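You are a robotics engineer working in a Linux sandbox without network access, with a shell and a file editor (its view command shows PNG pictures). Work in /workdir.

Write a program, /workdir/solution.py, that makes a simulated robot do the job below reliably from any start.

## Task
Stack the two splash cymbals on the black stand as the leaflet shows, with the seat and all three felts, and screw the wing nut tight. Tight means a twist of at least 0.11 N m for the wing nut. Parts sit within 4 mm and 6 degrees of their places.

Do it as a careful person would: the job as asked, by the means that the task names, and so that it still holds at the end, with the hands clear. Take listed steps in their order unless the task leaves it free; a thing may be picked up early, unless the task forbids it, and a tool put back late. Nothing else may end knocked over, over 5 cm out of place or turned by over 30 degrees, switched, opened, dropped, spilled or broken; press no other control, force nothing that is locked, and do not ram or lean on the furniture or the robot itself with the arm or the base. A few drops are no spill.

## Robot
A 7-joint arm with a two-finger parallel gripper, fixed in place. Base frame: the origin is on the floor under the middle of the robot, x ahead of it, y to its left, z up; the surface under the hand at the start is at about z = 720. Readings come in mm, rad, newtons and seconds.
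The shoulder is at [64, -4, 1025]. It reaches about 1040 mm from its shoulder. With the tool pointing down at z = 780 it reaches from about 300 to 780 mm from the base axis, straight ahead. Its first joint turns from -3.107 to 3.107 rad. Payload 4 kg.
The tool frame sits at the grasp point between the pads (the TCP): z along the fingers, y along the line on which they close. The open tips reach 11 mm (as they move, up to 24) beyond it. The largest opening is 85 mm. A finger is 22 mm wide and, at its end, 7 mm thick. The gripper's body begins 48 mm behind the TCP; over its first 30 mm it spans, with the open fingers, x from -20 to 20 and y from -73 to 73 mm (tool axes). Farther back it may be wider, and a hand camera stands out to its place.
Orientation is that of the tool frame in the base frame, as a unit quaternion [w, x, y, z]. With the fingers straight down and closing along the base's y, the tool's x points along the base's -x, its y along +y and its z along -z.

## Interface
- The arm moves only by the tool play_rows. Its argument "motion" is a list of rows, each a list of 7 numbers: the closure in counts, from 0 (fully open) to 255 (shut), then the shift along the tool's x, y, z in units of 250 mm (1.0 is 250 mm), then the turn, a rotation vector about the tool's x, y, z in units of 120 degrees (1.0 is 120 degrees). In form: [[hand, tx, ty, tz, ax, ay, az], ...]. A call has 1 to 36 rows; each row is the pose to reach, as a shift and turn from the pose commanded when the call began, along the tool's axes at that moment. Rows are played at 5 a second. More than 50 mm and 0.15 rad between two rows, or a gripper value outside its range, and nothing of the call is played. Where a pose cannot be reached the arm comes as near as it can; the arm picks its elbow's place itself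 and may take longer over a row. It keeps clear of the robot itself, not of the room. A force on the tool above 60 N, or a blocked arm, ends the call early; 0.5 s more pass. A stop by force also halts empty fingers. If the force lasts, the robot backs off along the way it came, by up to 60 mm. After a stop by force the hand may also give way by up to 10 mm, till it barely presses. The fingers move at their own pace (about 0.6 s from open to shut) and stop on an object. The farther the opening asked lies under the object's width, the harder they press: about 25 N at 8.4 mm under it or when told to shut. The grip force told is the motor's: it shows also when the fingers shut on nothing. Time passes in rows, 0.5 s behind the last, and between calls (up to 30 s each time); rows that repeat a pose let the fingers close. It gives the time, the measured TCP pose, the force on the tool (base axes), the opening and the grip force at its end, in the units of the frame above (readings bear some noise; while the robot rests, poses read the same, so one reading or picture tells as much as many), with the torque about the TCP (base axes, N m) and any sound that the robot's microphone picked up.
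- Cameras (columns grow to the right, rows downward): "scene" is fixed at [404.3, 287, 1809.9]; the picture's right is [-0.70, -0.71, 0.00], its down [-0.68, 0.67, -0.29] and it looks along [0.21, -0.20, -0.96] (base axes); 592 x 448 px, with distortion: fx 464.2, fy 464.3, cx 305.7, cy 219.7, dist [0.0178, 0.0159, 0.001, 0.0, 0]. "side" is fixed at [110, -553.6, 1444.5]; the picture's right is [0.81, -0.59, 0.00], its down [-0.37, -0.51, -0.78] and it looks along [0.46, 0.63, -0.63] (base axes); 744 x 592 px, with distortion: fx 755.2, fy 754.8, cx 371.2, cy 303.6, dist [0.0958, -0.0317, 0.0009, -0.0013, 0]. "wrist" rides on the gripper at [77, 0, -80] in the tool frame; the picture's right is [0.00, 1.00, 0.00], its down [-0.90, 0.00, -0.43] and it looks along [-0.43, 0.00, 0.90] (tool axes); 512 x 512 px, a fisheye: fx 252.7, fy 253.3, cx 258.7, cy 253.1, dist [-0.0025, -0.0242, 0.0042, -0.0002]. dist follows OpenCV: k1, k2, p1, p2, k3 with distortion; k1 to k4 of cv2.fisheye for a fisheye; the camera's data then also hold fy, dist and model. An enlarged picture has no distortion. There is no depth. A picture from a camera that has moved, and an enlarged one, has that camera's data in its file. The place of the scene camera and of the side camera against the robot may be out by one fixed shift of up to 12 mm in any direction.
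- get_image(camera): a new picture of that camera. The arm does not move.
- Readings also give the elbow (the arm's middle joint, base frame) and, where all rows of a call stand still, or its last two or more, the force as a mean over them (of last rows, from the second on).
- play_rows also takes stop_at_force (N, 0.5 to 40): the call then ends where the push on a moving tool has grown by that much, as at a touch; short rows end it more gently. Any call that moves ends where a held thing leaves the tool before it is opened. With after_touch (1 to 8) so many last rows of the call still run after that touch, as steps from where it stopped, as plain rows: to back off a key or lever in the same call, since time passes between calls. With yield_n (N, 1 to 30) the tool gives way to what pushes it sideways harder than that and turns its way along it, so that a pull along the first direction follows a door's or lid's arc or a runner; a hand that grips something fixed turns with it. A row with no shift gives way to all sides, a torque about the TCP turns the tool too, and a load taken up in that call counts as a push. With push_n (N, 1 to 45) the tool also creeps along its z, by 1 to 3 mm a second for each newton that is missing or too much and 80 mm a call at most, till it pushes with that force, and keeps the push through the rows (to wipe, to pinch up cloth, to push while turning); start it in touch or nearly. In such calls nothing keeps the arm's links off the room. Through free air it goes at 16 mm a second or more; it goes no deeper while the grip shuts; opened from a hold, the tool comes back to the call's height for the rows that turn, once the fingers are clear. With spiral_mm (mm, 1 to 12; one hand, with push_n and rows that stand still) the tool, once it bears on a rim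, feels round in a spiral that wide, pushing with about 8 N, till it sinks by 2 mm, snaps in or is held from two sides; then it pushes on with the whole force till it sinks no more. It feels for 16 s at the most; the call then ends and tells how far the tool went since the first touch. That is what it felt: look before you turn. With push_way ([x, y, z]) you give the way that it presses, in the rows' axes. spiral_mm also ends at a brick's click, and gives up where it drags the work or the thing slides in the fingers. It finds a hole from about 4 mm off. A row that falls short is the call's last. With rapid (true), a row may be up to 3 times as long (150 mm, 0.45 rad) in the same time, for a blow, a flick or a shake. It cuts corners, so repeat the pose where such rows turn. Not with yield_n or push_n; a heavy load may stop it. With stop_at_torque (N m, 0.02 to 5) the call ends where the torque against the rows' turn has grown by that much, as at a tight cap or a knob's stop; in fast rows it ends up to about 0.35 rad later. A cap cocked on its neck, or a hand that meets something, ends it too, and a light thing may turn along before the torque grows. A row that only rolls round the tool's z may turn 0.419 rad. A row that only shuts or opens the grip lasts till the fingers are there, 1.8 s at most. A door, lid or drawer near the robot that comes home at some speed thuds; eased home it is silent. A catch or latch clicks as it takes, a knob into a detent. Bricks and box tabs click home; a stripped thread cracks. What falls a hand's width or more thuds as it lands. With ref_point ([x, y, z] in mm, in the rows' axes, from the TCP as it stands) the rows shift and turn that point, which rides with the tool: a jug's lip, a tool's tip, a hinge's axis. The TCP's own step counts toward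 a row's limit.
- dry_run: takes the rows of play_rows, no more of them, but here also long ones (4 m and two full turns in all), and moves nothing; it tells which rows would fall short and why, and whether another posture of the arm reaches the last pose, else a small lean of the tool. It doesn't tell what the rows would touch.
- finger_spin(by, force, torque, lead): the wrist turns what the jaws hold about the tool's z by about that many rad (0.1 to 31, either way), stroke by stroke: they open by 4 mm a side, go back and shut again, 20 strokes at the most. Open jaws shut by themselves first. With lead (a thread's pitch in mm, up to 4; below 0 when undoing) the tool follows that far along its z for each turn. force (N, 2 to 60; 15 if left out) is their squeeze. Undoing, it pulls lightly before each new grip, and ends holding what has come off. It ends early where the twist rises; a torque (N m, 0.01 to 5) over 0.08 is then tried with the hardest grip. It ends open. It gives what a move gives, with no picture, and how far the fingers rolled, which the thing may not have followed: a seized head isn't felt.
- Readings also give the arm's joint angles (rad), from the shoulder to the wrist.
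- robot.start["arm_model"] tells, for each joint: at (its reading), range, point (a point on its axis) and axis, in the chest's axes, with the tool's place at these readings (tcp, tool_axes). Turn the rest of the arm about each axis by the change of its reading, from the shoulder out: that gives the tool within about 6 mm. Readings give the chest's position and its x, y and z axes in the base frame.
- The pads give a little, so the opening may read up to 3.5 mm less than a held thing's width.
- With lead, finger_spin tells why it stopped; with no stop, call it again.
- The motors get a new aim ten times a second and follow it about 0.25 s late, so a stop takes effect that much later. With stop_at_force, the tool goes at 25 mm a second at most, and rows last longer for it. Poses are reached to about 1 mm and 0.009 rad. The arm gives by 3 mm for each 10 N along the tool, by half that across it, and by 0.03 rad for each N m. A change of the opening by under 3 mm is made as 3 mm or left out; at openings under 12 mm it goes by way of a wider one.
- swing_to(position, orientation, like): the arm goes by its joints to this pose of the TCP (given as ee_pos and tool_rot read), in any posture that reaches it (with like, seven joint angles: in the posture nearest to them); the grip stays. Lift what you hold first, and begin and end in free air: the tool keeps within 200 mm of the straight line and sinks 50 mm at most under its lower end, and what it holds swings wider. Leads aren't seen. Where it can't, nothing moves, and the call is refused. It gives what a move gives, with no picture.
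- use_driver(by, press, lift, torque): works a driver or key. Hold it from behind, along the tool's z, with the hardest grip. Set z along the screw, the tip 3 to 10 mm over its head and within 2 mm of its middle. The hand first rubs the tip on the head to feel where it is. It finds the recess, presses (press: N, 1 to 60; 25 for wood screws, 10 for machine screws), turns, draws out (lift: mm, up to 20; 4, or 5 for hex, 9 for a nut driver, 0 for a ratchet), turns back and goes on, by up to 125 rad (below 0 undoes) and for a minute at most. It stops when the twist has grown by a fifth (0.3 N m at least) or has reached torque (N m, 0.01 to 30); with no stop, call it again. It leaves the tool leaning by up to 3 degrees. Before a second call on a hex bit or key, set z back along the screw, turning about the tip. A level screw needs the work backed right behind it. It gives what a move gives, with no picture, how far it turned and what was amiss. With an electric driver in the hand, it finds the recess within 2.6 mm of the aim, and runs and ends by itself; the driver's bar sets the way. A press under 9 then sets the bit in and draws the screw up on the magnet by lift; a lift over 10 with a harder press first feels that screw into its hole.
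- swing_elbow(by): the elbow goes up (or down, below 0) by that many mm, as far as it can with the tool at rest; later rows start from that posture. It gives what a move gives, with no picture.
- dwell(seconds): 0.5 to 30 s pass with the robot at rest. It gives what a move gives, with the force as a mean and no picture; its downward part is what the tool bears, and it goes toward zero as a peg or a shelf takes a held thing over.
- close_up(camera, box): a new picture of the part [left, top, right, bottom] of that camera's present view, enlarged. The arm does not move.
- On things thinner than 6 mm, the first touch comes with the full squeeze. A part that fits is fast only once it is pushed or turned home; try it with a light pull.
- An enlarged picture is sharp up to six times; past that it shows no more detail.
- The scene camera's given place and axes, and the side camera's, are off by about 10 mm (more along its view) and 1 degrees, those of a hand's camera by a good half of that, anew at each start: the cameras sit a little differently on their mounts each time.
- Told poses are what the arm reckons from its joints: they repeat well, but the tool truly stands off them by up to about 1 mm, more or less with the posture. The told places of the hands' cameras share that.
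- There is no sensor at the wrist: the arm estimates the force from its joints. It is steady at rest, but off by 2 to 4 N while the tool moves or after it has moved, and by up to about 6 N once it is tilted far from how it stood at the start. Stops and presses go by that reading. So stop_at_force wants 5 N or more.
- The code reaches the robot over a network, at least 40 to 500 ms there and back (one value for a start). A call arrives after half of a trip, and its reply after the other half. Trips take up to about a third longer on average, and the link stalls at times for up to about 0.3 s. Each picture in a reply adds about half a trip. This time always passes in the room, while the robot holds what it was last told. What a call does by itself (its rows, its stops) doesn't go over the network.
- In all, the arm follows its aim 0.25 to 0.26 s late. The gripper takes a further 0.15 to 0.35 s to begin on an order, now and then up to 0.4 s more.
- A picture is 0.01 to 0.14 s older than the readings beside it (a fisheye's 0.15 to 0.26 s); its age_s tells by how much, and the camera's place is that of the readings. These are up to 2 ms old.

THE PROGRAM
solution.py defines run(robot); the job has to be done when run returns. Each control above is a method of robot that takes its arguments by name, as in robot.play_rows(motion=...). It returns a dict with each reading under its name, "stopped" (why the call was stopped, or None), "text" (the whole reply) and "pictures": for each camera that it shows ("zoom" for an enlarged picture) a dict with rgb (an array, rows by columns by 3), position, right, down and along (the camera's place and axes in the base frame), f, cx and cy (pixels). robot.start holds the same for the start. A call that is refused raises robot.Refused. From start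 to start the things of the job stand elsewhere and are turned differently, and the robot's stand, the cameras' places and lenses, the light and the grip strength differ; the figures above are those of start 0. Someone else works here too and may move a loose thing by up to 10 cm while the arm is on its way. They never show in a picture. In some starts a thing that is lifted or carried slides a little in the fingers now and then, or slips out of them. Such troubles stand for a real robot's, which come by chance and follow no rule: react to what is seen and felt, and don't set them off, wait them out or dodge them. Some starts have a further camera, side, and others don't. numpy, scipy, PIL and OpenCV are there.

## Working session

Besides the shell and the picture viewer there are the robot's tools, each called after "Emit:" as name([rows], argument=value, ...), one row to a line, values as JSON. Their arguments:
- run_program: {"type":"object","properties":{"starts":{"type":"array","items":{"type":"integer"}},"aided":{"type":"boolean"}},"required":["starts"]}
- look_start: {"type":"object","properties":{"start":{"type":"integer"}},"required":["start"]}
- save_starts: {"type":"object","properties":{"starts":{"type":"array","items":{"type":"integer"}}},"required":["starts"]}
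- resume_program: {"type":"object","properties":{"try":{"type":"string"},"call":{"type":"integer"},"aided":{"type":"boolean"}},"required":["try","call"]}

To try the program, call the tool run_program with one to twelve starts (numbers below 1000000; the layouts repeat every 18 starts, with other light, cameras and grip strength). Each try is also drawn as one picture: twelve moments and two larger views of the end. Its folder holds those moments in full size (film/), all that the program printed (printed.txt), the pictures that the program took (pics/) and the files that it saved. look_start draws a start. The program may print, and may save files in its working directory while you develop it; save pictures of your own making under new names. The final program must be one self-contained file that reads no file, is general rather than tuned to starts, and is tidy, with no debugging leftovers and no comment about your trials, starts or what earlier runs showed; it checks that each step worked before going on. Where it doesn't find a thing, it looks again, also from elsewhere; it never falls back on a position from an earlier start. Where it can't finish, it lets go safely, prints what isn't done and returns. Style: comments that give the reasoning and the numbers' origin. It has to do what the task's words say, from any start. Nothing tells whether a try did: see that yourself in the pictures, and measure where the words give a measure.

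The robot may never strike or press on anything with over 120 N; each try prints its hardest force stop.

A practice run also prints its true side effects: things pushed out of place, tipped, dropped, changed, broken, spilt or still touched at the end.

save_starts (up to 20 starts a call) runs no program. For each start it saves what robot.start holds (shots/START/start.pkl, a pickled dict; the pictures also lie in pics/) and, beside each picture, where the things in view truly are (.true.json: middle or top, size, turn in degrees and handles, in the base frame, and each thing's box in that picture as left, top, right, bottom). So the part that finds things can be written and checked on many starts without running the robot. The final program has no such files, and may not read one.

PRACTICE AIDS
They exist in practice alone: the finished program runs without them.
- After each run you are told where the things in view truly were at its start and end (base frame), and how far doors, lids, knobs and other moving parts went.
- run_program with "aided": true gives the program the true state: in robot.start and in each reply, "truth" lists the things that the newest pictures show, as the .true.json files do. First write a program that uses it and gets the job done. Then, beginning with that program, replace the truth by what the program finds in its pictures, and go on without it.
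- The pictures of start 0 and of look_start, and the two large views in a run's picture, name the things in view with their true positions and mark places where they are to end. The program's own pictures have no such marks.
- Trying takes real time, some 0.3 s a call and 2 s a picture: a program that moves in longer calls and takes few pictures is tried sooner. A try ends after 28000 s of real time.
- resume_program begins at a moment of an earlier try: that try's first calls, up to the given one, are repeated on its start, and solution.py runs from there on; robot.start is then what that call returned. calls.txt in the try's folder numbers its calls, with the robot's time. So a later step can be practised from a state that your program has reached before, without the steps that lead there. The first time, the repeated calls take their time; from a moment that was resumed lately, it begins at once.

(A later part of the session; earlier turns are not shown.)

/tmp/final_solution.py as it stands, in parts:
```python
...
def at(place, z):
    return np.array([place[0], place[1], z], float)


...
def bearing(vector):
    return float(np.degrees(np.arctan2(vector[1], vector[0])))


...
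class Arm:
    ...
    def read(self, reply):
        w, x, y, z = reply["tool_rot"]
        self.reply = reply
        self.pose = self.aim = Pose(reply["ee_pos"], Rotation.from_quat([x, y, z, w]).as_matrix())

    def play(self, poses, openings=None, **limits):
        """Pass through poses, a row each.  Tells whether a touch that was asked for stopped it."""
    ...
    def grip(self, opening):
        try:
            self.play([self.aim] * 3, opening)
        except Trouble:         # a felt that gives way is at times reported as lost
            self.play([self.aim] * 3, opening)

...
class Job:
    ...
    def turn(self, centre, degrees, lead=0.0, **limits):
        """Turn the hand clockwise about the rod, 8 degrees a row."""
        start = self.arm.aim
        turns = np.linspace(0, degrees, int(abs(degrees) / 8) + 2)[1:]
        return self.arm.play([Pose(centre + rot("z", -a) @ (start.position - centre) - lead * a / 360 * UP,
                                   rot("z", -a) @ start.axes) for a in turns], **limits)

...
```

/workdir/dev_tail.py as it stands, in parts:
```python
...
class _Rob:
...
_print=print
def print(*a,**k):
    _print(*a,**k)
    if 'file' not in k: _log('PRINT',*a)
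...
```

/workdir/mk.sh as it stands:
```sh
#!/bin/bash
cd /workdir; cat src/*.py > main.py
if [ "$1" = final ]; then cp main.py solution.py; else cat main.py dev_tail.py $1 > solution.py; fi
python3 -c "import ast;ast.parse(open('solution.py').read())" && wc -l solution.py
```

```bash
cd /workdir && cat src/e_arm.py && cat dev_tail.py && cat x_nut.py
```

```text
# ---------------------------------------------------------------- poses and reach

class Pose:
    """A place of the TCP and the tool's axes there."""

    def __init__(self, position, axes):
        self.position, self.axes = np.array(position, float), np.array(axes, float)

    def moved(self, shift):
        return Pose(self.position + shift, self.axes)

    def back(self, distance):
        return self.moved(-distance * self.axes[:, 2])

    def lifted(self, z):
        return Pose(at(self.position, z), self.axes)

    def rolled(self, degrees):
        return Pose(self.position, self.axes @ rot("z", degrees))

    def outside(self, points):
        """Points of the tool frame, in the base frame."""
        return points @ self.axes.T + self.position

    def inside(self, points):
        return (points - self.position) @ self.axes

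    def distance(self, other):
        """The way to another pose, with a degree counted as 3 mm."""
        turn = np.degrees(Rotation.from_matrix(self.axes.T @ other.axes).magnitude())
        return max(np.linalg.norm(other.position - self.position), 3 * turn)

    def steps(self, goal, pace=40.0, turn=7.5):
        """Evenly spaced poses on the straight way to a goal, which is the last of them."""
        shift = goal.position - self.position
        spin = Rotation.from_matrix(self.axes.T @ goal.axes).as_rotvec()
        count = int(max(np.linalg.norm(shift) / pace, np.degrees(np.linalg.norm(spin)) / turn)) + 1
        shares = np.arange(1, count + 1)[:, None] / count
        return [Pose(self.position + k * shift, self.axes @ r) for k, r in zip(shares, rotvec(shares * spin))]


def from_above(yaw, lean=0.0, roll=180.0):
    """Fingers down, leaning toward yaw; with roll 180 the camera is on the side of yaw."""
    return rot("z", yaw) @ rot("y", 180 - lean) @ rot("z", roll)


def from_aside(yaw, pitch, flip):
    """Fingers toward yaw and pitched down, one above the other; flip 1 has the camera on the left."""
    return rot("z", yaw) @ rot("y", pitch) @ np.array([[0, 0, 1], [flip, 0, 0], [0, flip, 0]])


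# The arm, after robot.start["arm_model"]: shoulder, link lengths, and joint ranges (rad) less
# a margin.  The plans keep the elbow straight above the line from shoulder to wrist.
SHOULDER = np.array([60.0, 0.0, 1025.0])
UPPER_ARM, FOREARM, HAND = 420.8, 314.4, 309.5
JOINTS_FROM = np.array([-2.0, -1.5, -1.0, 0.3, -2.8, -1.92, -2.8])
JOINTS_TO = np.array([2.0, 2.0, 1.0, 2.44, 2.8, 1.92, 2.8])


def posture(poses):
    """Joint angles for each pose; the wrist bends down for grips from above, else up."""
    axes = np.array([p.axes for p in poses])
    wrist = np.array([p.position for p in poses]) - HAND * axes[:, :, 2] - SHOULDER
    swing = np.arctan2(wrist[:, 1], wrist[:, 0])
    cosine = ((wrist ** 2).sum(1) - UPPER_ARM ** 2 - FOREARM ** 2) / (2 * UPPER_ARM * FOREARM)
    elbow = np.arccos(np.clip(cosine, -1, 1))
    lift = (np.arctan2(np.hypot(wrist[:, 0], wrist[:, 1]), wrist[:, 2])
            - np.arctan2(FOREARM * np.sin(elbow), UPPER_ARM + FOREARM * np.cos(elbow)))
    forearm = Rotation.from_euler("ZY", np.column_stack([swing, lift + elbow])).as_matrix()
    rest = forearm.transpose(0, 2, 1) @ axes
    bend = np.where(axes[:, 2, 2] < -0.5, 1.0, -1.0)
    return np.column_stack([
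        swing, lift, 0 * lift, elbow, -np.arctan2(bend * rest[:, 1, 2], bend * rest[:, 0, 2]),
        bend * np.arccos(np.clip(rest[:, 2, 2], -1, 1)),
        np.arctan2(bend * rest[:, 2, 1], bend * rest[:, 2, 0])])


def joint_margin(poses):
    """How far (rad) the joints stay inside their ranges at these poses, and the wrist from being
    straight, where it would have to spin.  Below 0 they don't."""
    joints = posture(poses)
    return float(min(np.minimum(joints - JOINTS_FROM, JOINTS_TO - joints).min(), np.abs(joints[:, 5]).min() - 0.15))


def tool_pose(q):
    """The pose that seven joint angles give."""
    upper = Rotation.from_euler("ZYZ", [q[0], q[1], -q[2]]).as_matrix()
    fore = upper @ rotvec([0, q[3], 0])
    axes = fore @ Rotation.from_euler("ZYZ", [-q[4], q[5], np.pi - q[6]]).as_matrix()
    return Pose(SHOULDER + UPPER_ARM * upper[:, 2] + FOREARM * fore[:, 2] + HAND * axes[:, 2], axes)


def swing_path(*postures):
    """The poses that the tool passes when the joints turn evenly from posture to posture."""
    return [tool_pose(q) for a, b in zip(postures, postures[1:]) for q in np.linspace(a, b, 16)]


CAMERA = np.array([[77.0, 0.0, -80.0]])     # the hand camera's place in the tool frame


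def tip_reach(opening):
    """How far the finger tips stand beyond the TCP: 24 when shut, 11 when wide open."""
    return 24.0 - 13.0 * (opening / 85.0) ** 3


def hand_points(opening):
    """Points on the hand's surface in the tool frame, from the task's text and pictures of it."""
    half, tip, knuckle = opening / 2, tip_reach(opening), min(62 + 0.17 * opening, 73)
    outline = np.array([(11, half, tip - 37), (11, half, tip), (11, half + 7, tip), (11, half + 12.5, tip - 7),
                        (11, half + 12.5, tip - 37), (14, min(half + 32, 73), tip - 51), (20, knuckle, -62),
                        (20, knuckle, -80), (30, 40, -100)])
    edge = np.concatenate([np.linspace(a, b, 5) for a, b in zip(outline, outline[1:])])
    points = [edge * (x, y, 1) for x in (-1, -0.33, 0.33, 1) for y in (-1, 1)]
    boxes = (((-20, -37, -60), (20, 37, -48)), ((40, -15, -117), (98, 15, -84)),     # palm, camera
             ((-54, -17, -121), (-34, 17, -84)), ((20, -45, -165), (80, 45, -138)))  # plug, wrist module
    for low, high in boxes:
        points.append(np.stack(np.meshgrid(*np.linspace(low, high, 4).T), -1).reshape(-1, 3))
    points += [ring_points(Fit([0, 0, z]), 46, 0, 12)[0] for z in range(-350, -90, 25)]
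    return np.concatenate(points)


def part_points(part, fit):
    return np.concatenate([ring_points(fit, radius, height, 12 if radius < 30 else 36)[0]
                           for radius, *heights in part.solids for height in heights])


# ---------------------------------------------------------------- the robot

class Arm:
    """Motion in absolute poses, on top of the robot's relative rows."""

    def __init__(self, robot):
        self.robot = robot
        self.opening = 85.0
        self.read(robot.start)

    def read(self, reply):
        w, x, y, z = reply["tool_rot"]
        self.reply = reply
        self.pose = self.aim = Pose(reply["ee_pos"], Rotation.from_quat([x, y, z, w]).as_matrix())

    def play(self, poses, openings=None, **limits):
        """Pass through poses, a row each.  Tells whether a touch that was asked for stopped it."""
        openings = np.broadcast_to(self.opening if openings is None else openings, len(poses))
        first, shortfalls = 0, 0
        while first < len(poses):
            batch, start = poses[first:first + 36], self.aim
            rows = [[255 * (1 - opening / 85), *start.inside(pose.position) / 250,
                     *Rotation.from_matrix(start.axes.T @ pose.axes).as_rotvec(degrees=True) / 120]
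                    for pose, opening in zip(batch, openings[first:])]
            self.opening = float(openings[first + len(batch) - 1])
            self.read(self.robot.play_rows(motion=np.round(rows, 5).tolist(), **limits))
            if self.reply["stopped"]:
                if limits and "left the tool" not in self.reply["stopped"]:
                    return True
                raise Trouble(self.reply["stopped"])
            miss = self.pose.position - batch[-1].position
            if "push_n" in limits:
                first += len(batch)
            elif np.linalg.norm(miss) < 7:
                # Rows count from the commanded pose, which readings show only through a scatter.
                twist = Rotation.from_matrix(batch[-1].axes.T @ self.pose.axes).as_rotvec()
                self.aim = Pose(batch[-1].position + 0.25 * miss, batch[-1].axes @ rotvec(0.25 * twist))
                first += len(batch)
            elif shortfalls < 2:
                # A row that falls short ends the call: take the path up again where the arm is.
                first += int(np.argmin([self.pose.distance(pose) for pose in batch]))
                shortfalls += 1
            else:
                raise OutOfReach("the arm fell short of its pose")
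        return False

    def move(self, *goals, pace=40.0, opening=None):
        """Go through free air; a last row at rest lets the arm settle for a picture."""
        path = [self.aim]
        for goal in goals:
            path += path[-1].steps(goal, pace)
        self.play(path[1:] + path[-1:], opening)

    def feel(self, goal, force=6.0, pace=5.0):
        """Go slowly; tells whether something was met on the way."""
        return self.play(self.aim.steps(goal, pace), stop_at_force=force)

    def grip(self, opening):
        try:
            self.play([self.aim] * 3, opening)
        except Trouble:         # a felt that gives way is at times reported as lost
            self.play([self.aim] * 3, opening)

    def swing(self, goal):
        """Go by the joints, which also puts the elbow where the plans expect it.  Tells if it could."""
        x, y, z, w = Rotation.from_matrix(goal.axes).as_quat().tolist()
        try:
            self.read(self.robot.swing_to(position=goal.position.tolist(), orientation=[w, x, y, z],
                                          like=posture([goal])[0].tolist()))
        except self.robot.Refused:
            return False
        if self.reply["stopped"]:
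            raise Trouble(self.reply["stopped"])
        return True

    @property
    def width(self):
        return self.reply["gripper_width"]

    @property
    def twist(self):
        """Torque against a clockwise turn (N m); it bears an offset, so only its changes count."""
        return self.reply["torque"][2]


class Eyes:
    """Pictures from the hand camera and the scene camera, with their corrections."""

    def __init__(self, robot, arm):
        self.robot, self.arm, self.home = robot, arm, arm.pose
        self.mount = {"wrist": np.zeros(6), "scene": np.zeros(6)}

    def wide(self, count=1):
        """The hand camera's whole view; the mean of several pictures has less grain."""
        pictures = [self.robot.get_image(camera="wrist")["pictures"]["wrist"] for _ in range(count)]
        return View({**pictures[-1], "rgb": np.mean([p["rgb"] for p in pictures], axis=0)}, self.mount["wrist"])

    def close(self, spots, radius, camera="wrist"):
        """An enlarged picture that takes in everything within a radius of some spots."""
        lens = View(self.robot.start["pictures"][camera], self.mount[camera])
        points = np.concatenate([ring_points(Fit(spot), radius, 0, 16)[0] for spot in np.atleast_2d(spots)])
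        if camera == "wrist":
            points = self.home.outside(self.arm.pose.inside(points))
        pixels = lens.project(points)
        size = np.array(lens.colours.shape[1::-1])
        half = np.maximum(np.ptp(pixels, axis=0) / 2, size / 14)     # sharp up to six times
        middle = np.clip((pixels.max(0) + pixels.min(0)) / 2, size / 14, size * 13 / 14)
        box = np.r_[np.maximum(middle - half, 0), np.minimum(middle + half, size)]
        reply = self.robot.close_up(camera=camera, box=[int(round(v)) for v in box])
        return View(reply["pictures"]["zoom"], self.mount[camera])



# ================= development logging (not part of the program)
import sys as _sys, pickle as _pk, time as _tm, traceback as _tb
from PIL import Image as _Im
np.set_printoptions(precision=1, suppress=True, linewidth=200)
_L=open('log.txt','w'); _S={'truth':{}, 'n':0, 't':0, 'last':None, 'job':None}
def _log(*a): print('%6.1f'%_S['t'],*a,file=_L,flush=True)
def _who(k=2):
    f=_sys._getframe(k); out=[]
    while f and len(out)<3:
        n=f.f_code.co_name
        if n not in('play','read','<listcomp>','w','<lambda>','_wrap','call'): out.append(n)
        f=f.f_back
    return '<'.join(out)
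def _truth(rep):
    T=rep.get('truth')
    if not T: return
    seen=_S['truth']
    for t in T:
        if 'rest' in t['name']: continue
        key=(t['name'],tuple(t['centre']),t.get('tilt'))
        if key not in seen:
            seen[key]=1; _log('      TRUE',t['name'],t['centre'],'tilt',t.get('tilt'),'yaw',t.get('yaw'),t.get('foot_top_z'))
    _S['last']=T
class _Rob:
    def __init__(s,r): s._r=r; s.start=r.start; s.Refused=r.Refused; s.k=0
    def __getattr__(s,n):
        f=getattr(s._r,n)
        def call(**kw):
            s.k+=1
            try: rep=f(**kw)
            except s.Refused as e: _log('REFUSED',n,e); raise
            _S['t']=rep.get('t',_S['t'])
            if n in('get_image','close_up'):
                _S['pic']=s.k
                _log('#%d'%s.k,n,kw.get('camera'),kw.get('box',''),_who())
            else:
                ex={k:v for k,v in kw.items() if k not in('motion','position','orientation','like')}
                _log('#%d'%s.k,_who(),len(kw.get('motion',[])),ex or '','p',rep['ee_pos'],'F',rep['contact_force'],'Tz',rep['torque'][2],'w',rep['gripper_width'],rep['gripper_force'],'q3/7',rep['joint angles'][2],rep['joint angles'][6],('STOP '+rep['stopped']) if rep['stopped'] else '')
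                if any(w in rep['text'] for w in('thud','crack','click','sound','heard')) or 'spiral_mm' in kw: _log('      TEXT',rep['text'][-400:].replace('\n',' | '))
            _truth(rep)
            return rep
        return call
_find=find
def _save(view,rings,fit,tag):
    im=view.colours.astype(np.uint8).copy()
    for r,h,seen in rings:
        P,Sp=ring_points(fit,r,h,36)
        if seen!=WHOLE: P=P[(Sp*(view.position-P)).sum(1)>0]
        for u in view.project(P):
            if np.abs(u).max()<1e4: cv2.circle(im,(int(round(u[0])),int(round(u[1]))),1,(0,255,255),-1)
    _S['n']+=1; _Im.fromarray(im).save('f%03d_%s.jpg'%(_S['n'],tag),quality=85)
    _DATA.append(dict(n=_S['n'],pic=_S.get('pic'),tag=tag,rings=rings,picture={k:v for k,v in view.picture.items() if k!='rgb'},foot=fit.foot,axis=fit.axis,support=fit.support,pos=view.position,axes=view.axes,truth=_S['last'],tool=(_S['job'].arm.pose.position,_S['job'].arm.pose.axes)))
_DATA=[]
def _name(rings):
    for p in (STAND,SEAT,FELT,NUT,LARGE,SMALL):
        if rings[0]==p.rings[0]: return p.name.split()[-1 if p is NUT else 0]
    return 'tip'
def find(view,rings,guess,search,**k):
    F=_find(view,rings,guess,search,**k); w=_who(); tag=_name(rings)
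    if 'find_nut' in w: return F
    _save(view,rings,F,w.split('<')[0]+'_'+tag); _DATA[-1].update(guess=(guess.foot,guess.axis),search=search,k=k)
    _log('   FIND f%03d'%_S['n'],w,tag,F.foot,'d',F.foot-guess.foot,'tilt %.1f sup %.2f'%(F.tilt,F.support)); return F
_ffn=find_fallen
def find_fallen(view,part,place,search):
    F=_ffn(view,part,place,search); _save(view,tuple((r,z,WHOLE) for R,b,*e in TUBES[part] for r in (R,b) for z in e),F,'fallen'); _DATA[-1].update(guess=(place,UP),search=search)
    _log('   FALLEN f%03d'%_S['n'],_who(),F.point(12),'dir %.0f tilt %.0f sup %.2f'%(bearing(F.axis),F.tilt,F.support)); return F
def _wrap(cls,name,show):
    f=getattr(cls,name)
    def w(self,*a,**k):
        t0=_tm.process_time(); r=f(self,*a,**k); show(self,a,r,_tm.process_time()-t0); return r
    setattr(cls,name,w)
_wrap(Bench,'update',lambda s,a,r,dt:_log('   BENCH',s.stand,[(t.part.name.split()[0],t.place[:2].round().tolist(),'FALLEN' if t.fallen else t.wings) for t in s.things],'cpu %.1f'%dt))
_pg=plan_grip
def plan_grip(b,t,wide=False):
    r=_pg(b,t,wide); _log('   GRIP',t.part.name,t.fit.foot,r and (r.lean,round(r.room),posture([r.pose])[0])); return r
_wrap(Job,'plan_cymbal',lambda s,a,r,dt:_log('   CYMBAL',r and (bearing(r[0].axes[:,2]),bearing(r[2].axes[:,2]),r[3],posture([r[0],r[2]]).tolist()),'cpu %.1f'%dt))
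_wrap(Job,'see_held_cymbal',lambda s,a,r,dt:_log('   HELD',s.held().foot,'tilt %.1f'%s.held().tilt,'rod',s.bench.stand[:2]))
_wrap(Job,'plan_yaw',lambda s,a,r,dt:r is not None and _log('   PLAN_YAW',a,r,'cpu %.1f'%dt))
_wrap(Job,'is_on',lambda s,a,r,dt:_log('   IS_ON',a[0].name,r))
def _fn(s,a,r,dt): _log('   NUT',r and (r.fit.foot,round(r.fit.support,2),r.wings))
_wrap(Job,'find_nut',_fn)
_init=Job.__init__
def _ji(s,r): _S['job']=s; _init(s,r)
Job.__init__=_ji
_print=print
def print(*a,**k):
    _print(*a,**k)
    if 'file' not in k: _log('PRINT',*a)
_run=run
def run(robot):
    try: _run(_Rob(robot))
    except BaseException:
        _log(_tb.format_exc()); _print(_tb.format_exc()[-600:])
    finally:
        j=_S['job']; _log('MOUNT',j.eyes.mount); _pk.dump((_DATA,j.eyes.mount),open('data.pkl','wb'))
        b=j.bench; _Im.fromarray(np.stack([b.bare*120,(b.to_wall<1)*255,(b.to_edge>0)*90+b.seen*90],-1).astype(np.uint8)).save('map.png')

def run(robot):
    r=_Rob(robot); arm=Arm(r); arm.opening=0
    def tr():
        t=[t for t in arm.reply['truth'] if t['name']=='wing nut'][0]
        print(arm.reply['t'],arm.pose.position,arm.width,arm.reply['gripper_force'],t['centre'],t['tilt'],t['foot_top_z'])
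    r.close_up(camera='wrist',box=[170,230,346,406])
    try:
        for k in range(9):
            arm.play([arm.aim.back(10),arm.aim.back(20)]); tr()
            if k%2: r.close_up(camera='wrist',box=[170,230,346,406])
        r.dwell(seconds=5)
        arm.play([arm.aim]); tr()
    except Trouble as t: print(t); tr()
```

```bash
cd /workdir && cat > x_tw.py <<'EOF'

def run(robot):
    r=_Rob(robot)
    rep=robot.get_image(camera='wrist'); r.start=rep
    job=Job(r); arm=job.arm; arm.opening=70
    def tr(tag,rep=None):
        rep=rep or robot.get_image(camera='wrist')
        t=[t for t in rep['truth'] if t['name']=='wing nut']
        _print(tag,'hand %.1f'%bearing(arm.pose.axes[:,0]),'Tz',arm.reply['torque'][2],'w',arm.width,'Fg',arm.reply['gripper_force'],[(x['centre'],x.get('yaw')) for x in t])
        return t[0] if t else None
    t=tr('start',rep)
    _print(rep['text'][-600:])
    centre=at(arm.pose.position,860)
    job.turn(centre,-60)
    tr('back')
    arm.grip(0); tr('grip')
    for k in range(16):
        s=job.turn(centre,5,stop_at_torque=0.6); arm.play([arm.aim]*2); tr('step %d %s'%(k,s))
        if abs(arm.reply['torque'][2])>1.0: break
    arm.grip(70); tr('open')
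EOF
./mk.sh x_tw.py; python3 - <<'EOF'
import json,glob
for f in sorted(glob.glob('/workdir/runs/038_start139/pics/*.json'))[-4:]:
    print(f, open(f).read()[:400])
EOF
```

```text
1880 solution.py
/workdir/runs/038_start139/pics/471_zoom.json {"position": [806.7, 98.7, 962.8], "right": [0.0356, -0.9994, -0.0027], "down": [-0.9003, -0.0332, 0.4341], "along": [-0.4339, -0.013, -0.9009], "f": 689.4, "cx": 241.1, "cy": 56.0, "age_s": 0.173}
/workdir/runs/038_start139/pics/478_zoom.json {"position": [797.5, 61.3, 963.2], "right": [-0.4539, -0.8911, -0.003], "down": [-0.8037, 0.4079, 0.4332], "along": [-0.3848, 0.199, -0.9014], "f": 694.8, "cx": 239.4, "cy": 56.2, "age_s": 0.175}
/workdir/runs/038_start139/pics/480_zoom.json {"position": [658.5, 130.1, 962.0], "right": [0.4308, 0.9024, 0.001], "down": [0.8136, -0.3889, 0.4323], "along": [0.3904, -0.1855, -0.9018], "f": 692.3, "cx": 242.9, "cy": 49.5, "age_s": 0.174}
/workdir/runs/038_start139/pics/485_zoom.json {"position": [681.0, 157.9, 962.2], "right": [0.7782, 0.628, -0.0016], "down": [0.5668, -0.7015, 0.432], "along": [0.2702, -0.3371, -0.9018], "f": 683.1, "cx": 239.6, "cy": 53.0, "age_s": 0.17}
```

```bash
cd /workdir && sed -i 's/job.turn(centre,-60)/job.turn(centre,-24)/' x_tw.py && ./mk.sh x_tw.py
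```

```text
1880 solution.py
```

Emit:
resume_program(try="038_start139", call=436, aided=true)

```text
start 139: the program crashed; ended at 747 s after 1 calls; force stops 0; side effects: none; picture: runs/039_start139/film.png
truly, at the start (base frame, mm): cymbal stand middle [729.0, 95.0, 795.0], turned -87.0 degrees; cymbal seat middle [720.0, 280.0, 743.0], turned 117.0 degrees; cymbal felt middle [659.0, -264.0, 726.0], turned 65.0 degrees; large splash cymbal middle [588.0, 357.0, 780.0], turned -71.0 degrees; cymbal felt middle [473.0, -99.0, 726.0], turned 109.0 degrees; small splash cymbal middle [538.0, -250.0, 781.0], turned -109.0 degrees; cymbal felt middle [511.0, 43.0, 726.0], turned 149.0 degrees; wing nut middle [610.0, 88.0, 732.0], turned -63.0 degrees; cymbal rest middle [538.0, -250.0, 760.0], turned -109.0 degrees
truly, at the end (base frame, mm): cymbal stand middle [730.0, 96.0, 795.0], turned -87.0 degrees; cymbal seat middle [730.0, 96.0, 828.0], turned 117.0 degrees; cymbal felt middle [730.0, 95.0, 848.0], turned 91.0 degrees; large splash cymbal middle [730.0, 95.0, 816.0], turned -71.0 degrees; cymbal felt middle [729.0, 96.0, 819.0], turned 119.0 degrees; small splash cymbal middle [729.0, 95.0, 832.0], turned -110.0 degrees; cymbal felt middle [730.0, 96.0, 834.0], turned 138.0 degrees; wing nut middle [730.0, 96.0, 867.0], turned -26.0 degrees; leaflet middle [963.0, 318.0, 853.0], turned -88.0 degrees; cymbal rest middle [588.0, 357.0, 760.0], turned -71.0 degrees; cymbal rest middle [539.0, -250.0, 760.0], turned -109.0 degrees
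Traceback (most recent call last):
  File "solution.py", line 1865, in run
    job=Job(r); arm=job.arm; arm.opening=70
  File "solution.py", line 1847, in _ji
    def _ji(s,r): _S['job']=s; _init(s,r)
                               ~~~~~^^^^^
  File "solution.py", line 1093, in __init__
    self.arm = Arm(robot)
               ~~~^^^^^^^
  File "solution.py", line 660, in __init__
    self.read(robot.start)
    ~~~~~~~~~^^^^^^^^^^^^^
  File "solution.py", line 663, in read
    w, x, y, z = reply["tool_rot"]
                 ~~~~~^^^^^^^^^^^^
KeyError: 'tool_rot'
```

```bash
cd /workdir && python3 - <<'EOF'
s=open('x_tw.py').read()
s=s.replace("rep=robot.get_image(camera='wrist'); r.start=rep","rep=robot.get_image(camera='wrist'); r.start={**robot.dwell(seconds=0.5),'pictures':rep['pictures']}")
open('x_tw.py','w').write(s)
EOF
./mk.sh x_tw.py
```

```text
1880 solution.py
```

Emit:
resume_program(try="038_start139", call=436, aided=true)

```text
start 139: the program ran to its end; ended at 790 s after 56 calls; force stops 0; side effects: none; picture: runs/040_start139/film.png
truly, at the start (base frame, mm): cymbal stand middle [729.0, 95.0, 795.0], turned -87.0 degrees; cymbal seat middle [720.0, 280.0, 743.0], turned 117.0 degrees; cymbal felt middle [659.0, -264.0, 726.0], turned 65.0 degrees; large splash cymbal middle [588.0, 357.0, 780.0], turned -71.0 degrees; cymbal felt middle [473.0, -99.0, 726.0], turned 109.0 degrees; small splash cymbal middle [538.0, -250.0, 781.0], turned -109.0 degrees; cymbal felt middle [511.0, 43.0, 726.0], turned 149.0 degrees; wing nut middle [610.0, 88.0, 732.0], turned -63.0 degrees; cymbal rest middle [538.0, -250.0, 760.0], turned -109.0 degrees
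truly, at the end (base frame, mm): cymbal stand middle [729.0, 96.0, 795.0], turned -91.0 degrees; cymbal felt middle [729.0, 95.0, 848.0], turned 87.0 degrees; large splash cymbal middle [730.0, 95.0, 816.0], turned -75.0 degrees; small splash cymbal middle [728.0, 95.0, 832.0], turned -114.0 degrees; wing nut middle [729.0, 96.0, 867.0], turned -36.0 degrees; leaflet middle [963.0, 318.0, 853.0], turned -88.0 degrees; cymbal rest middle [588.0, 357.0, 760.0], turned -71.0 degrees; cymbal rest middle [539.0, -250.0, 760.0], turned -109.0 degrees
start hand 128.9 Tz -0.13 w 70.3 Fg 0.0 [([730.0, 96.0, 867.0], -26.0)]
taken
back hand 152.3 Tz -0.16 w 70.3 Fg 0.0 [([730.0, 96.0, 867.0], -26.0)]
grip hand 152.3 Tz -0.17 w 22.1 Fg 39.8 [([730.0, 96.0, 867.0], -26.0)]
step 0 False hand 147.6 Tz 0.04 w 21.6 Fg 40.1 [([730.0, 96.0, 867.0], -26.0)]
step 1 False hand 142.6 Tz -0.14 w 21.6 Fg 39.9 [([730.0, 96.0, 867.0], -26.0)]
step 2 False hand 137.7 Tz 0.08 w 21.3 Fg 39.8 [([730.0, 96.0, 867.0], -26.0)]
step 3 False hand 133.0 Tz 0.18 w 21.6 Fg 40.1 [([730.0, 96.0, 867.0], -26.0)]
step 4 False hand 127.9 Tz 0.12 w 22.1 Fg 40.4 [([730.0, 96.0, 867.0], -26.0)]
step 5 False hand 122.6 Tz 0.1 w 22.1 Fg 40.0 [([730.0, 96.0, 867.0], -26.0)]
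step 6 True hand 118.9 Tz 0.23 w 22.1 Fg 39.7 [([730.0, 96.0, 867.0], -26.0)]
step 7 True hand 117.5 Tz -0.12 w 22.1 Fg 39.7 [([730.0, 96.0, 867.0], -27.0)]
step 8 True hand 116.0 Tz -0.2 w 22.1 Fg 40.1 [([729.0, 96.0, 867.0], -29.0)]
step 9 True hand 115.0 Tz 0.14 w 22.1 Fg 40.3 [([729.0, 96.0, 867.0], -29.0)]
step 10 True hand 114.3 Tz -0.19 w 22.1 Fg 39.5 [([729.0, 96.0, 867.0], -31.0)]
step 11 True hand 113.2 Tz 0.03 w 22.1 Fg 39.5 [([729.0, 96.0, 867.0], -31.0)]
step 12 True hand 112.0 Tz -0.15 w 22.1 Fg 39.7 [([729.0, 96.0, 867.0], -33.0)]
step 13 True hand 110.4 Tz -0.21 w 22.1 Fg 39.8 [([729.0, 96.0, 867.0], -34.0)]
step 14 True hand 109.7 Tz 0.02 w 22.1 Fg 39.7 [([729.0, 96.0, 867.0], -35.0)]
step 15 True hand 108.7 Tz -0.15 w 22.1 Fg 39.8 [([729.0, 96.0, 867.0], -36.0)]
open hand 108.8 Tz 0.0 w 70.3 Fg 0.1 [([729.0, 96.0, 867.0], -36.0)]
```

```bash
cd /workdir && ./mk.sh final && md5sum solution.py && cmp solution.py /tmp/final_solution.py && cmp solution.py runs/038_start139/solution.py && echo identical
```

```text
1762 solution.py
1569aec17822ec2c9bfaf0b9ed48dc14  solution.py
identical
```

Emit:
run_program(starts=[149,150,151,152,153,154,155,156,157,158,159,160])

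```text
start 149: the program ran to its end; ended at 651 s after 340 calls; force stops 0; side effects: none; picture: runs/041_start149/film.png
truly, at the start (base frame, mm): cymbal stand middle [713.0, -32.0, 795.0], turned 106.0 degrees; cymbal seat middle [858.0, -122.0, 743.0], turned -100.0 degrees; cymbal felt middle [715.0, -161.0, 726.0], turned 95.0 degrees; large splash cymbal middle [732.0, 275.0, 780.0], turned -100.0 degrees; cymbal felt middle [534.0, -222.0, 726.0], turned 152.0 degrees; small splash cymbal middle [793.0, -330.0, 781.0], turned -101.0 degrees; cymbal felt middle [561.0, 18.0, 726.0], turned 112.0 degrees; wing nut middle [647.0, -217.0, 732.0], turned 53.0 degrees
truly, at the end (base frame, mm): cymbal stand middle [714.0, -32.0, 795.0], turned 107.0 degrees; cymbal seat middle [714.0, -32.0, 828.0], turned 50.0 degrees; cymbal felt middle [715.0, -33.0, 848.0], turned 94.0 degrees; large splash cymbal middle [714.0, -31.0, 815.0], turned -99.0 degrees; cymbal felt middle [715.0, -33.0, 819.0], turned -169.0 degrees; small splash cymbal middle [714.0, -34.0, 831.0], turned -102.0 degrees; cymbal felt middle [715.0, -32.0, 833.0], turned 109.0 degrees; wing nut middle [714.0, -32.0, 867.0], turned -84.0 degrees
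The stack is complete and the wing nut is tight.

start 150: the program ran to its end; ended at 689 s after 308 calls; force stops 0; side effects: none; picture: runs/041_start150/film.png
truly, at the start (base frame, mm): cymbal stand middle [642.0, 75.0, 795.0], turned -103.0 degrees; cymbal seat middle [476.0, 37.0, 743.0], turned 171.0 degrees; cymbal felt middle [414.0, -95.0, 726.0], turned -23.0 degrees; large splash cymbal middle [630.0, 398.0, 780.0], turned -126.0 degrees; cymbal felt middle [479.0, -98.0, 726.0], turned -3.0 degrees; small splash cymbal middle [700.0, -224.0, 781.0], turned -78.0 degrees; cymbal felt middle [576.0, 242.0, 726.0], turned -25.0 degrees; wing nut middle [642.0, -99.0, 732.0], turned 129.0 degrees; cymbal rest middle [700.0, -224.0, 760.0], turned -78.0 degrees
truly, at the end (base frame, mm): cymbal stand middle [642.0, 75.0, 795.0], turned -103.0 degrees; cymbal seat middle [642.0, 75.0, 828.0], turned 169.0 degrees; cymbal felt middle [642.0, 75.0, 819.0], turned 8.0 degrees; large splash cymbal middle [641.0, 75.0, 815.0], turned -132.0 degrees; cymbal felt middle [642.0, 75.0, 833.0], turned 23.0 degrees; small splash cymbal middle [641.0, 74.0, 831.0], turned -79.0 degrees; cymbal felt middle [642.0, 76.0, 848.0], turned -73.0 degrees; wing nut middle [642.0, 75.0, 867.0], turned 129.0 degrees
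The stack is complete and the wing nut is tight.

start 151: the program ran to its end; ended at 813 s after 458 calls; force stops 0; side effects: none; picture: runs/041_start151/film.png
truly, at the start (base frame, mm): cymbal stand middle [721.0, 21.0, 795.0], turned -75.0 degrees; cymbal seat middle [532.0, 287.0, 743.0], turned 95.0 degrees; cymbal felt middle [654.0, -151.0, 726.0], turned 170.0 degrees; large splash cymbal middle [666.0, 321.0, 780.0], turned -111.0 degrees; cymbal felt middle [738.0, -150.0, 726.0], turned -6.0 degrees; small splash cymbal middle [841.0, -268.0, 781.0], turned -89.0 degrees; cymbal felt middle [737.0, 193.0, 726.0], turned -162.0 degrees; wing nut middle [891.0, 19.0, 732.0], turned 173.0 degrees; cymbal rest middle [841.0, -268.0, 760.0], turned -89.0 degrees
truly, at the end (base frame, mm): cymbal stand middle [721.0, 20.0, 795.0], turned -75.0 degrees; cymbal seat middle [721.0, 20.0, 828.0], turned 66.0 degrees; cymbal felt middle [721.0, 21.0, 819.0], turned 131.0 degrees; large splash cymbal middle [720.0, 20.0, 814.0], turned -111.0 degrees; cymbal felt middle [721.0, 21.0, 847.0], turned 6.0 degrees; small splash cymbal middle [720.0, 20.0, 831.0], turned -91.0 degrees; cymbal felt middle [721.0, 20.0, 833.0], turned -166.0 degrees; wing nut middle [721.0, 20.0, 866.0], turned -16.0 degrees
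With the felt: the felt is no longer where it was.  Looking again.
With the wing nut: the held thing left the tool; the commanded pose is now the measured one.  Looking again.
The stack is complete and the wing nut is tight.

start 152: the program ran to its end; ended at 664 s after 450 calls; force stops 0; side effects: none; picture: runs/041_start152/film.png
truly, at the start (base frame, mm): cymbal stand middle [633.0, 9.0, 795.0], turned -93.0 degrees; cymbal seat middle [468.0, -88.0, 743.0], turned 169.0 degrees; cymbal felt middle [604.0, 246.0, 726.0], turned 46.0 degrees; large splash cymbal middle [498.0, 246.0, 780.0], turned -72.0 degrees; cymbal felt middle [782.0, -108.0, 726.0], turned -118.0 degrees; small splash cymbal middle [570.0, -287.0, 781.0], turned -92.0 degrees; cymbal felt middle [675.0, -133.0, 726.0], turned 83.0 degrees; wing nut middle [333.0, -193.0, 732.0], turned 66.0 degrees; cymbal rest middle [570.0, -287.0, 760.0], turned -92.0 degrees
truly, at the end (base frame, mm): cymbal stand middle [633.0, 9.0, 795.0], turned -93.0 degrees; cymbal seat middle [633.0, 9.0, 828.0], turned 179.0 degrees; cymbal felt middle [633.0, 8.0, 833.0], turned 32.0 degrees; large splash cymbal middle [633.0, 9.0, 815.0], turned -87.0 degrees; cymbal felt middle [633.0, 9.0, 848.0], turned -127.0 degrees; small splash cymbal middle [632.0, 8.0, 831.0], turned -82.0 degrees; cymbal felt middle [632.0, 9.0, 819.0], turned 80.0 degrees; wing nut middle [633.0, 9.0, 867.0], turned 111.0 degrees; cymbal rest middle [498.0, 246.0, 760.0], turned -72.0 degrees
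The stack is complete and the wing nut is tight.

start 153: the program ran to its end; ended at 581 s after 297 calls; force stops 0; side effects: none; picture: runs/041_start153/film.png
truly, at the start (base frame, mm): cymbal stand middle [711.0, 27.0, 795.0], turned -98.0 degrees; cymbal seat middle [455.0, 236.0, 743.0], turned 101.0 degrees; cymbal felt middle [564.0, 67.0, 726.0], turned -95.0 degrees; large splash cymbal middle [517.0, 408.0, 780.0], turned -97.0 degrees; cymbal felt middle [555.0, -39.0, 726.0], turned 130.0 degrees; small splash cymbal middle [548.0, -189.0, 781.0], turned -81.0 degrees; cymbal felt middle [469.0, 30.0, 726.0], turned 131.0 degrees; wing nut middle [378.0, -103.0, 732.0], turned 129.0 degrees; cymbal rest middle [548.0, -189.0, 760.0], turned -81.0 degrees
truly, at the end (base frame, mm): cymbal stand middle [711.0, 27.0, 795.0], turned -98.0 degrees; cymbal seat middle [711.0, 27.0, 828.0], turned 69.0 degrees; cymbal felt middle [711.0, 28.0, 847.0], turned 124.0 degrees; large splash cymbal middle [710.0, 28.0, 815.0], turned -112.0 degrees; cymbal felt middle [711.0, 27.0, 833.0], turned 99.0 degrees; small splash cymbal middle [710.0, 27.0, 831.0], turned -83.0 degrees; cymbal felt middle [711.0, 27.0, 819.0], turned 124.0 degrees; wing nut middle [711.0, 27.0, 866.0], turned -39.0 degrees; cymbal rest middle [548.0, -189.0, 760.0], turned -81.0 degrees
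The stack is complete and the wing nut is tight.

start 154: the program ran to its end; ended at 985 s after 519 calls; force stops 0; side effects: none; picture: runs/041_start154/film.png
truly, at the start (base frame, mm): cymbal stand middle [689.0, -7.0, 795.0], turned 108.0 degrees; cymbal seat middle [718.0, 137.0, 743.0], turned -99.0 degrees; cymbal felt middle [464.0, -188.0, 726.0], turned 125.0 degrees; large splash cymbal middle [582.0, 310.0, 780.0], turned -97.0 degrees; cymbal felt middle [458.0, -53.0, 726.0], turned 167.0 degrees; small splash cymbal middle [751.0, -214.0, 781.0], turned -65.0 degrees; cymbal felt middle [632.0, -147.0, 726.0], turned -70.0 degrees; wing nut middle [511.0, 112.0, 732.0], turned -124.0 degrees
truly, at the end (base frame, mm): cymbal stand middle [690.0, -7.0, 795.0], turned 109.0 degrees; cymbal seat middle [690.0, -7.0, 828.0], turned 103.0 degrees; cymbal felt middle [690.0, -8.0, 833.0], turned 131.0 degrees; large splash cymbal middle [691.0, -7.0, 815.0], turned -126.0 degrees; cymbal felt middle [690.0, -7.0, 819.0], turned 163.0 degrees; small splash cymbal middle [689.0, -8.0, 831.0], turned -64.0 degrees; cymbal felt middle [691.0, -7.0, 847.0], turned 10.0 degrees; wing nut middle [690.0, -7.0, 866.0], turned 170.0 degrees
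With the wing nut: stopped in row 6: the held thing left the tool; the commanded pose is now the measured one.  Looking again.
With the wing nut: the held thing left the tool; the commanded pose is now the measured one.  Looking again.
With the wing nut: the held thing left the tool; the commanded pose is now the measured one.  Looking again.
With the wing nut: no free way for the hand.  Looking again.
With the wing nut: the held thing left the tool; the commanded pose is now the measured one.  Looking again.
With the wing nut: the wing nut is no longer where it was.  Looking again.
The stack is complete and the wing nut is tight.

start 155: the program ran to its end; ended at 610 s after 352 calls; force stops 0; side effects: none; picture: runs/041_start155/film.png
truly, at the start (base frame, mm): cymbal stand middle [651.0, -36.0, 795.0], turned -97.0 degrees; cymbal seat middle [480.0, -145.0, 743.0], turned -117.0 degrees; cymbal felt middle [487.0, 35.0, 726.0], turned -144.0 degrees; large splash cymbal middle [620.0, 219.0, 780.0], turned -109.0 degrees; cymbal felt middle [835.0, -122.0, 726.0], turned 157.0 degrees; small splash cymbal middle [638.0, -361.0, 781.0], turned -101.0 degrees; cymbal felt middle [788.0, 81.0, 726.0], turned -139.0 degrees; wing nut middle [670.0, -194.0, 732.0], turned 111.0 degrees; cymbal rest middle [638.0, -361.0, 760.0], turned -101.0 degrees
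truly, at the end (base frame, mm): cymbal stand middle [651.0, -36.0, 795.0], turned -97.0 degrees; cymbal seat middle [651.0, -36.0, 828.0], turned -98.0 degrees; cymbal felt middle [651.0, -36.0, 819.0], turned -141.0 degrees; large splash cymbal middle [651.0, -37.0, 815.0], turned -114.0 degrees; cymbal felt middle [651.0, -36.0, 833.0], turned 43.0 degrees; small splash cymbal middle [651.0, -37.0, 831.0], turned -101.0 degrees; cymbal felt middle [651.0, -36.0, 848.0], turned 117.0 degrees; wing nut middle [651.0, -36.0, 867.0], turned 165.0 degrees; cymbal rest middle [620.0, 218.0, 760.0], turned -109.0 degrees
The stack is complete and the wing nut is tight.

start 156: the program ran to its end; ended at 588 s after 323 calls; force stops 0; side effects: none; picture: runs/041_start156/film.png
truly, at the start (base frame, mm): cymbal stand middle [542.0, 72.0, 795.0], turned 179.0 degrees; cymbal seat middle [451.0, -49.0, 743.0], turned -31.0 degrees; cymbal felt middle [638.0, 226.0, 726.0], turned -47.0 degrees; large splash cymbal middle [562.0, 368.0, 780.0], turned -59.0 degrees; cymbal felt middle [720.0, 20.0, 726.0], turned 45.0 degrees; small splash cymbal middle [700.0, -276.0, 781.0], turned -70.0 degrees; cymbal felt middle [482.0, 187.0, 726.0], turned 15.0 degrees; wing nut middle [544.0, -240.0, 732.0], turned 16.0 degrees; cymbal rest middle [700.0, -276.0, 760.0], turned -70.0 degrees
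truly, at the end (base frame, mm): cymbal stand middle [543.0, 72.0, 795.0], turned 179.0 degrees; cymbal seat middle [543.0, 72.0, 828.0], turned -12.0 degrees; cymbal felt middle [544.0, 71.0, 847.0], turned -91.0 degrees; large splash cymbal middle [542.0, 72.0, 815.0], turned -74.0 degrees; cymbal felt middle [543.0, 71.0, 819.0], turned 50.0 degrees; small splash cymbal middle [543.0, 72.0, 831.0], turned -56.0 degrees; cymbal felt middle [543.0, 72.0, 833.0], turned -89.0 degrees; wing nut middle [543.0, 72.0, 866.0], turned -155.0 degrees
The stack is complete and the wing nut is tight.

start 157: the program ran to its end; ended at 633 s after 360 calls; force stops 0; side effects: none; picture: runs/041_start157/film.png
truly, at the start (base frame, mm): cymbal stand middle [729.0, 95.0, 795.0], turned -87.0 degrees; cymbal seat middle [720.0, 280.0, 743.0], turned 117.0 degrees; cymbal felt middle [659.0, -264.0, 726.0], turned 65.0 degrees; large splash cymbal middle [588.0, 357.0, 780.0], turned -71.0 degrees; cymbal felt middle [473.0, -99.0, 726.0], turned 109.0 degrees; small splash cymbal middle [538.0, -250.0, 781.0], turned -109.0 degrees; cymbal felt middle [511.0, 43.0, 726.0], turned 149.0 degrees; wing nut middle [610.0, 88.0, 732.0], turned -63.0 degrees; cymbal rest middle [588.0, 357.0, 760.0], turned -71.0 degrees
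truly, at the end (base frame, mm): cymbal stand middle [719.0, 98.0, 795.0], turned -89.0 degrees; cymbal seat middle [719.0, 98.0, 828.0], turned 117.0 degrees; cymbal felt middle [720.0, 98.0, 847.0], turned 89.0 degrees; large splash cymbal middle [718.0, 98.0, 815.0], turned -71.0 degrees; cymbal felt middle [720.0, 98.0, 819.0], turned 122.0 degrees; small splash cymbal middle [719.0, 97.0, 831.0], turned -99.0 degrees; cymbal felt middle [719.0, 97.0, 833.0], turned 151.0 degrees; wing nut middle [719.0, 98.0, 866.0], turned 29.0 degrees; cymbal rest middle [539.0, -250.0, 760.0], turned -109.0 degrees
The stack is complete and the wing nut is tight.

start 158: the program ran to its end; ended at 522 s after 296 calls; force stops 0; side effects: none; picture: runs/041_start158/film.png
truly, at the start (base frame, mm): cymbal stand middle [679.0, 18.0, 795.0], turned -29.0 degrees; cymbal seat middle [466.0, 206.0, 743.0], turned 69.0 degrees; cymbal felt middle [523.0, 76.0, 726.0], turned 167.0 degrees; large splash cymbal middle [580.0, 412.0, 780.0], turned -115.0 degrees; cymbal felt middle [488.0, -46.0, 726.0], turned 100.0 degrees; small splash cymbal middle [684.0, -201.0, 781.0], turned -75.0 degrees; cymbal felt middle [556.0, 173.0, 726.0], turned 65.0 degrees; wing nut middle [569.0, -208.0, 732.0], turned -141.0 degrees
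truly, at the end (base frame, mm): cymbal stand middle [680.0, 18.0, 795.0], turned -29.0 degrees; cymbal seat middle [680.0, 18.0, 828.0], turned 39.0 degrees; cymbal felt middle [680.0, 18.0, 833.0], turned 160.0 degrees; large splash cymbal middle [680.0, 19.0, 814.0], turned -131.0 degrees; cymbal felt middle [681.0, 18.0, 819.0], turned 122.0 degrees; small splash cymbal middle [680.0, 17.0, 830.0], turned -76.0 degrees; cymbal felt middle [681.0, 18.0, 847.0], turned 47.0 degrees; wing nut middle [680.0, 18.0, 866.0], turned -28.0 degrees
The stack is complete and the wing nut is tight.

start 159: the program ran to its end; ended at 781 s after 369 calls; force stops 0; side effects: none; picture: runs/041_start159/film.png
truly, at the start (base frame, mm): cymbal stand middle [595.0, -60.0, 795.0], turned -94.0 degrees; cymbal seat middle [568.0, 115.0, 743.0], turned 26.0 degrees; cymbal felt middle [752.0, -174.0, 726.0], turned 16.0 degrees; large splash cymbal middle [743.0, 255.0, 780.0], turned -83.0 degrees; cymbal felt middle [565.0, -181.0, 726.0], turned -164.0 degrees; small splash cymbal middle [627.0, -342.0, 781.0], turned -83.0 degrees; cymbal felt middle [728.0, -249.0, 726.0], turned -75.0 degrees; wing nut middle [777.0, -56.0, 732.0], turned 178.0 degrees; cymbal rest middle [627.0, -342.0, 760.0], turned -83.0 degrees
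truly, at the end (base frame, mm): cymbal stand middle [595.0, -59.0, 795.0], turned -94.0 degrees; cymbal seat middle [595.0, -59.0, 828.0], turned 10.0 degrees; cymbal felt middle [595.0, -60.0, 847.0], turned -96.0 degrees; large splash cymbal middle [595.0, -60.0, 815.0], turned -93.0 degrees; cymbal felt middle [596.0, -59.0, 819.0], turned -150.0 degrees; small splash cymbal middle [595.0, -60.0, 831.0], turned -79.0 degrees; cymbal felt middle [594.0, -60.0, 833.0], turned -84.0 degrees; wing nut middle [595.0, -59.0, 866.0], turned -28.0 degrees
The stack is complete and the wing nut is tight.

start 160: the program ran to its end; ended at 622 s after 361 calls; force stops 0; side effects: none; picture: runs/041_start160/film.png
truly, at the start (base frame, mm): cymbal stand middle [615.0, 38.0, 795.0], turned -93.0 degrees; cymbal seat middle [530.0, 155.0, 743.0], turned -111.0 degrees; cymbal felt middle [475.0, -87.0, 726.0], turned -70.0 degrees; large splash cymbal middle [670.0, 367.0, 780.0], turned -90.0 degrees; cymbal felt middle [745.0, -68.0, 726.0], turned 85.0 degrees; small splash cymbal middle [740.0, -276.0, 781.0], turned -74.0 degrees; cymbal felt middle [712.0, 201.0, 726.0], turned -125.0 degrees; wing nut middle [833.0, -123.0, 732.0], turned 128.0 degrees; cymbal rest middle [740.0, -276.0, 760.0], turned -74.0 degrees
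truly, at the end (base frame, mm): cymbal stand middle [616.0, 38.0, 795.0], turned -93.0 degrees; cymbal seat middle [616.0, 38.0, 828.0], turned -131.0 degrees; cymbal felt middle [616.0, 37.0, 833.0], turned -54.0 degrees; large splash cymbal middle [615.0, 38.0, 815.0], turned -91.0 degrees; cymbal felt middle [616.0, 38.0, 819.0], turned 94.0 degrees; small splash cymbal middle [615.0, 37.0, 831.0], turned -69.0 degrees; cymbal felt middle [616.0, 38.0, 847.0], turned -165.0 degrees; wing nut middle [616.0, 38.0, 866.0], turned 18.0 degrees
The stack is complete and the wing nut is tight.
```

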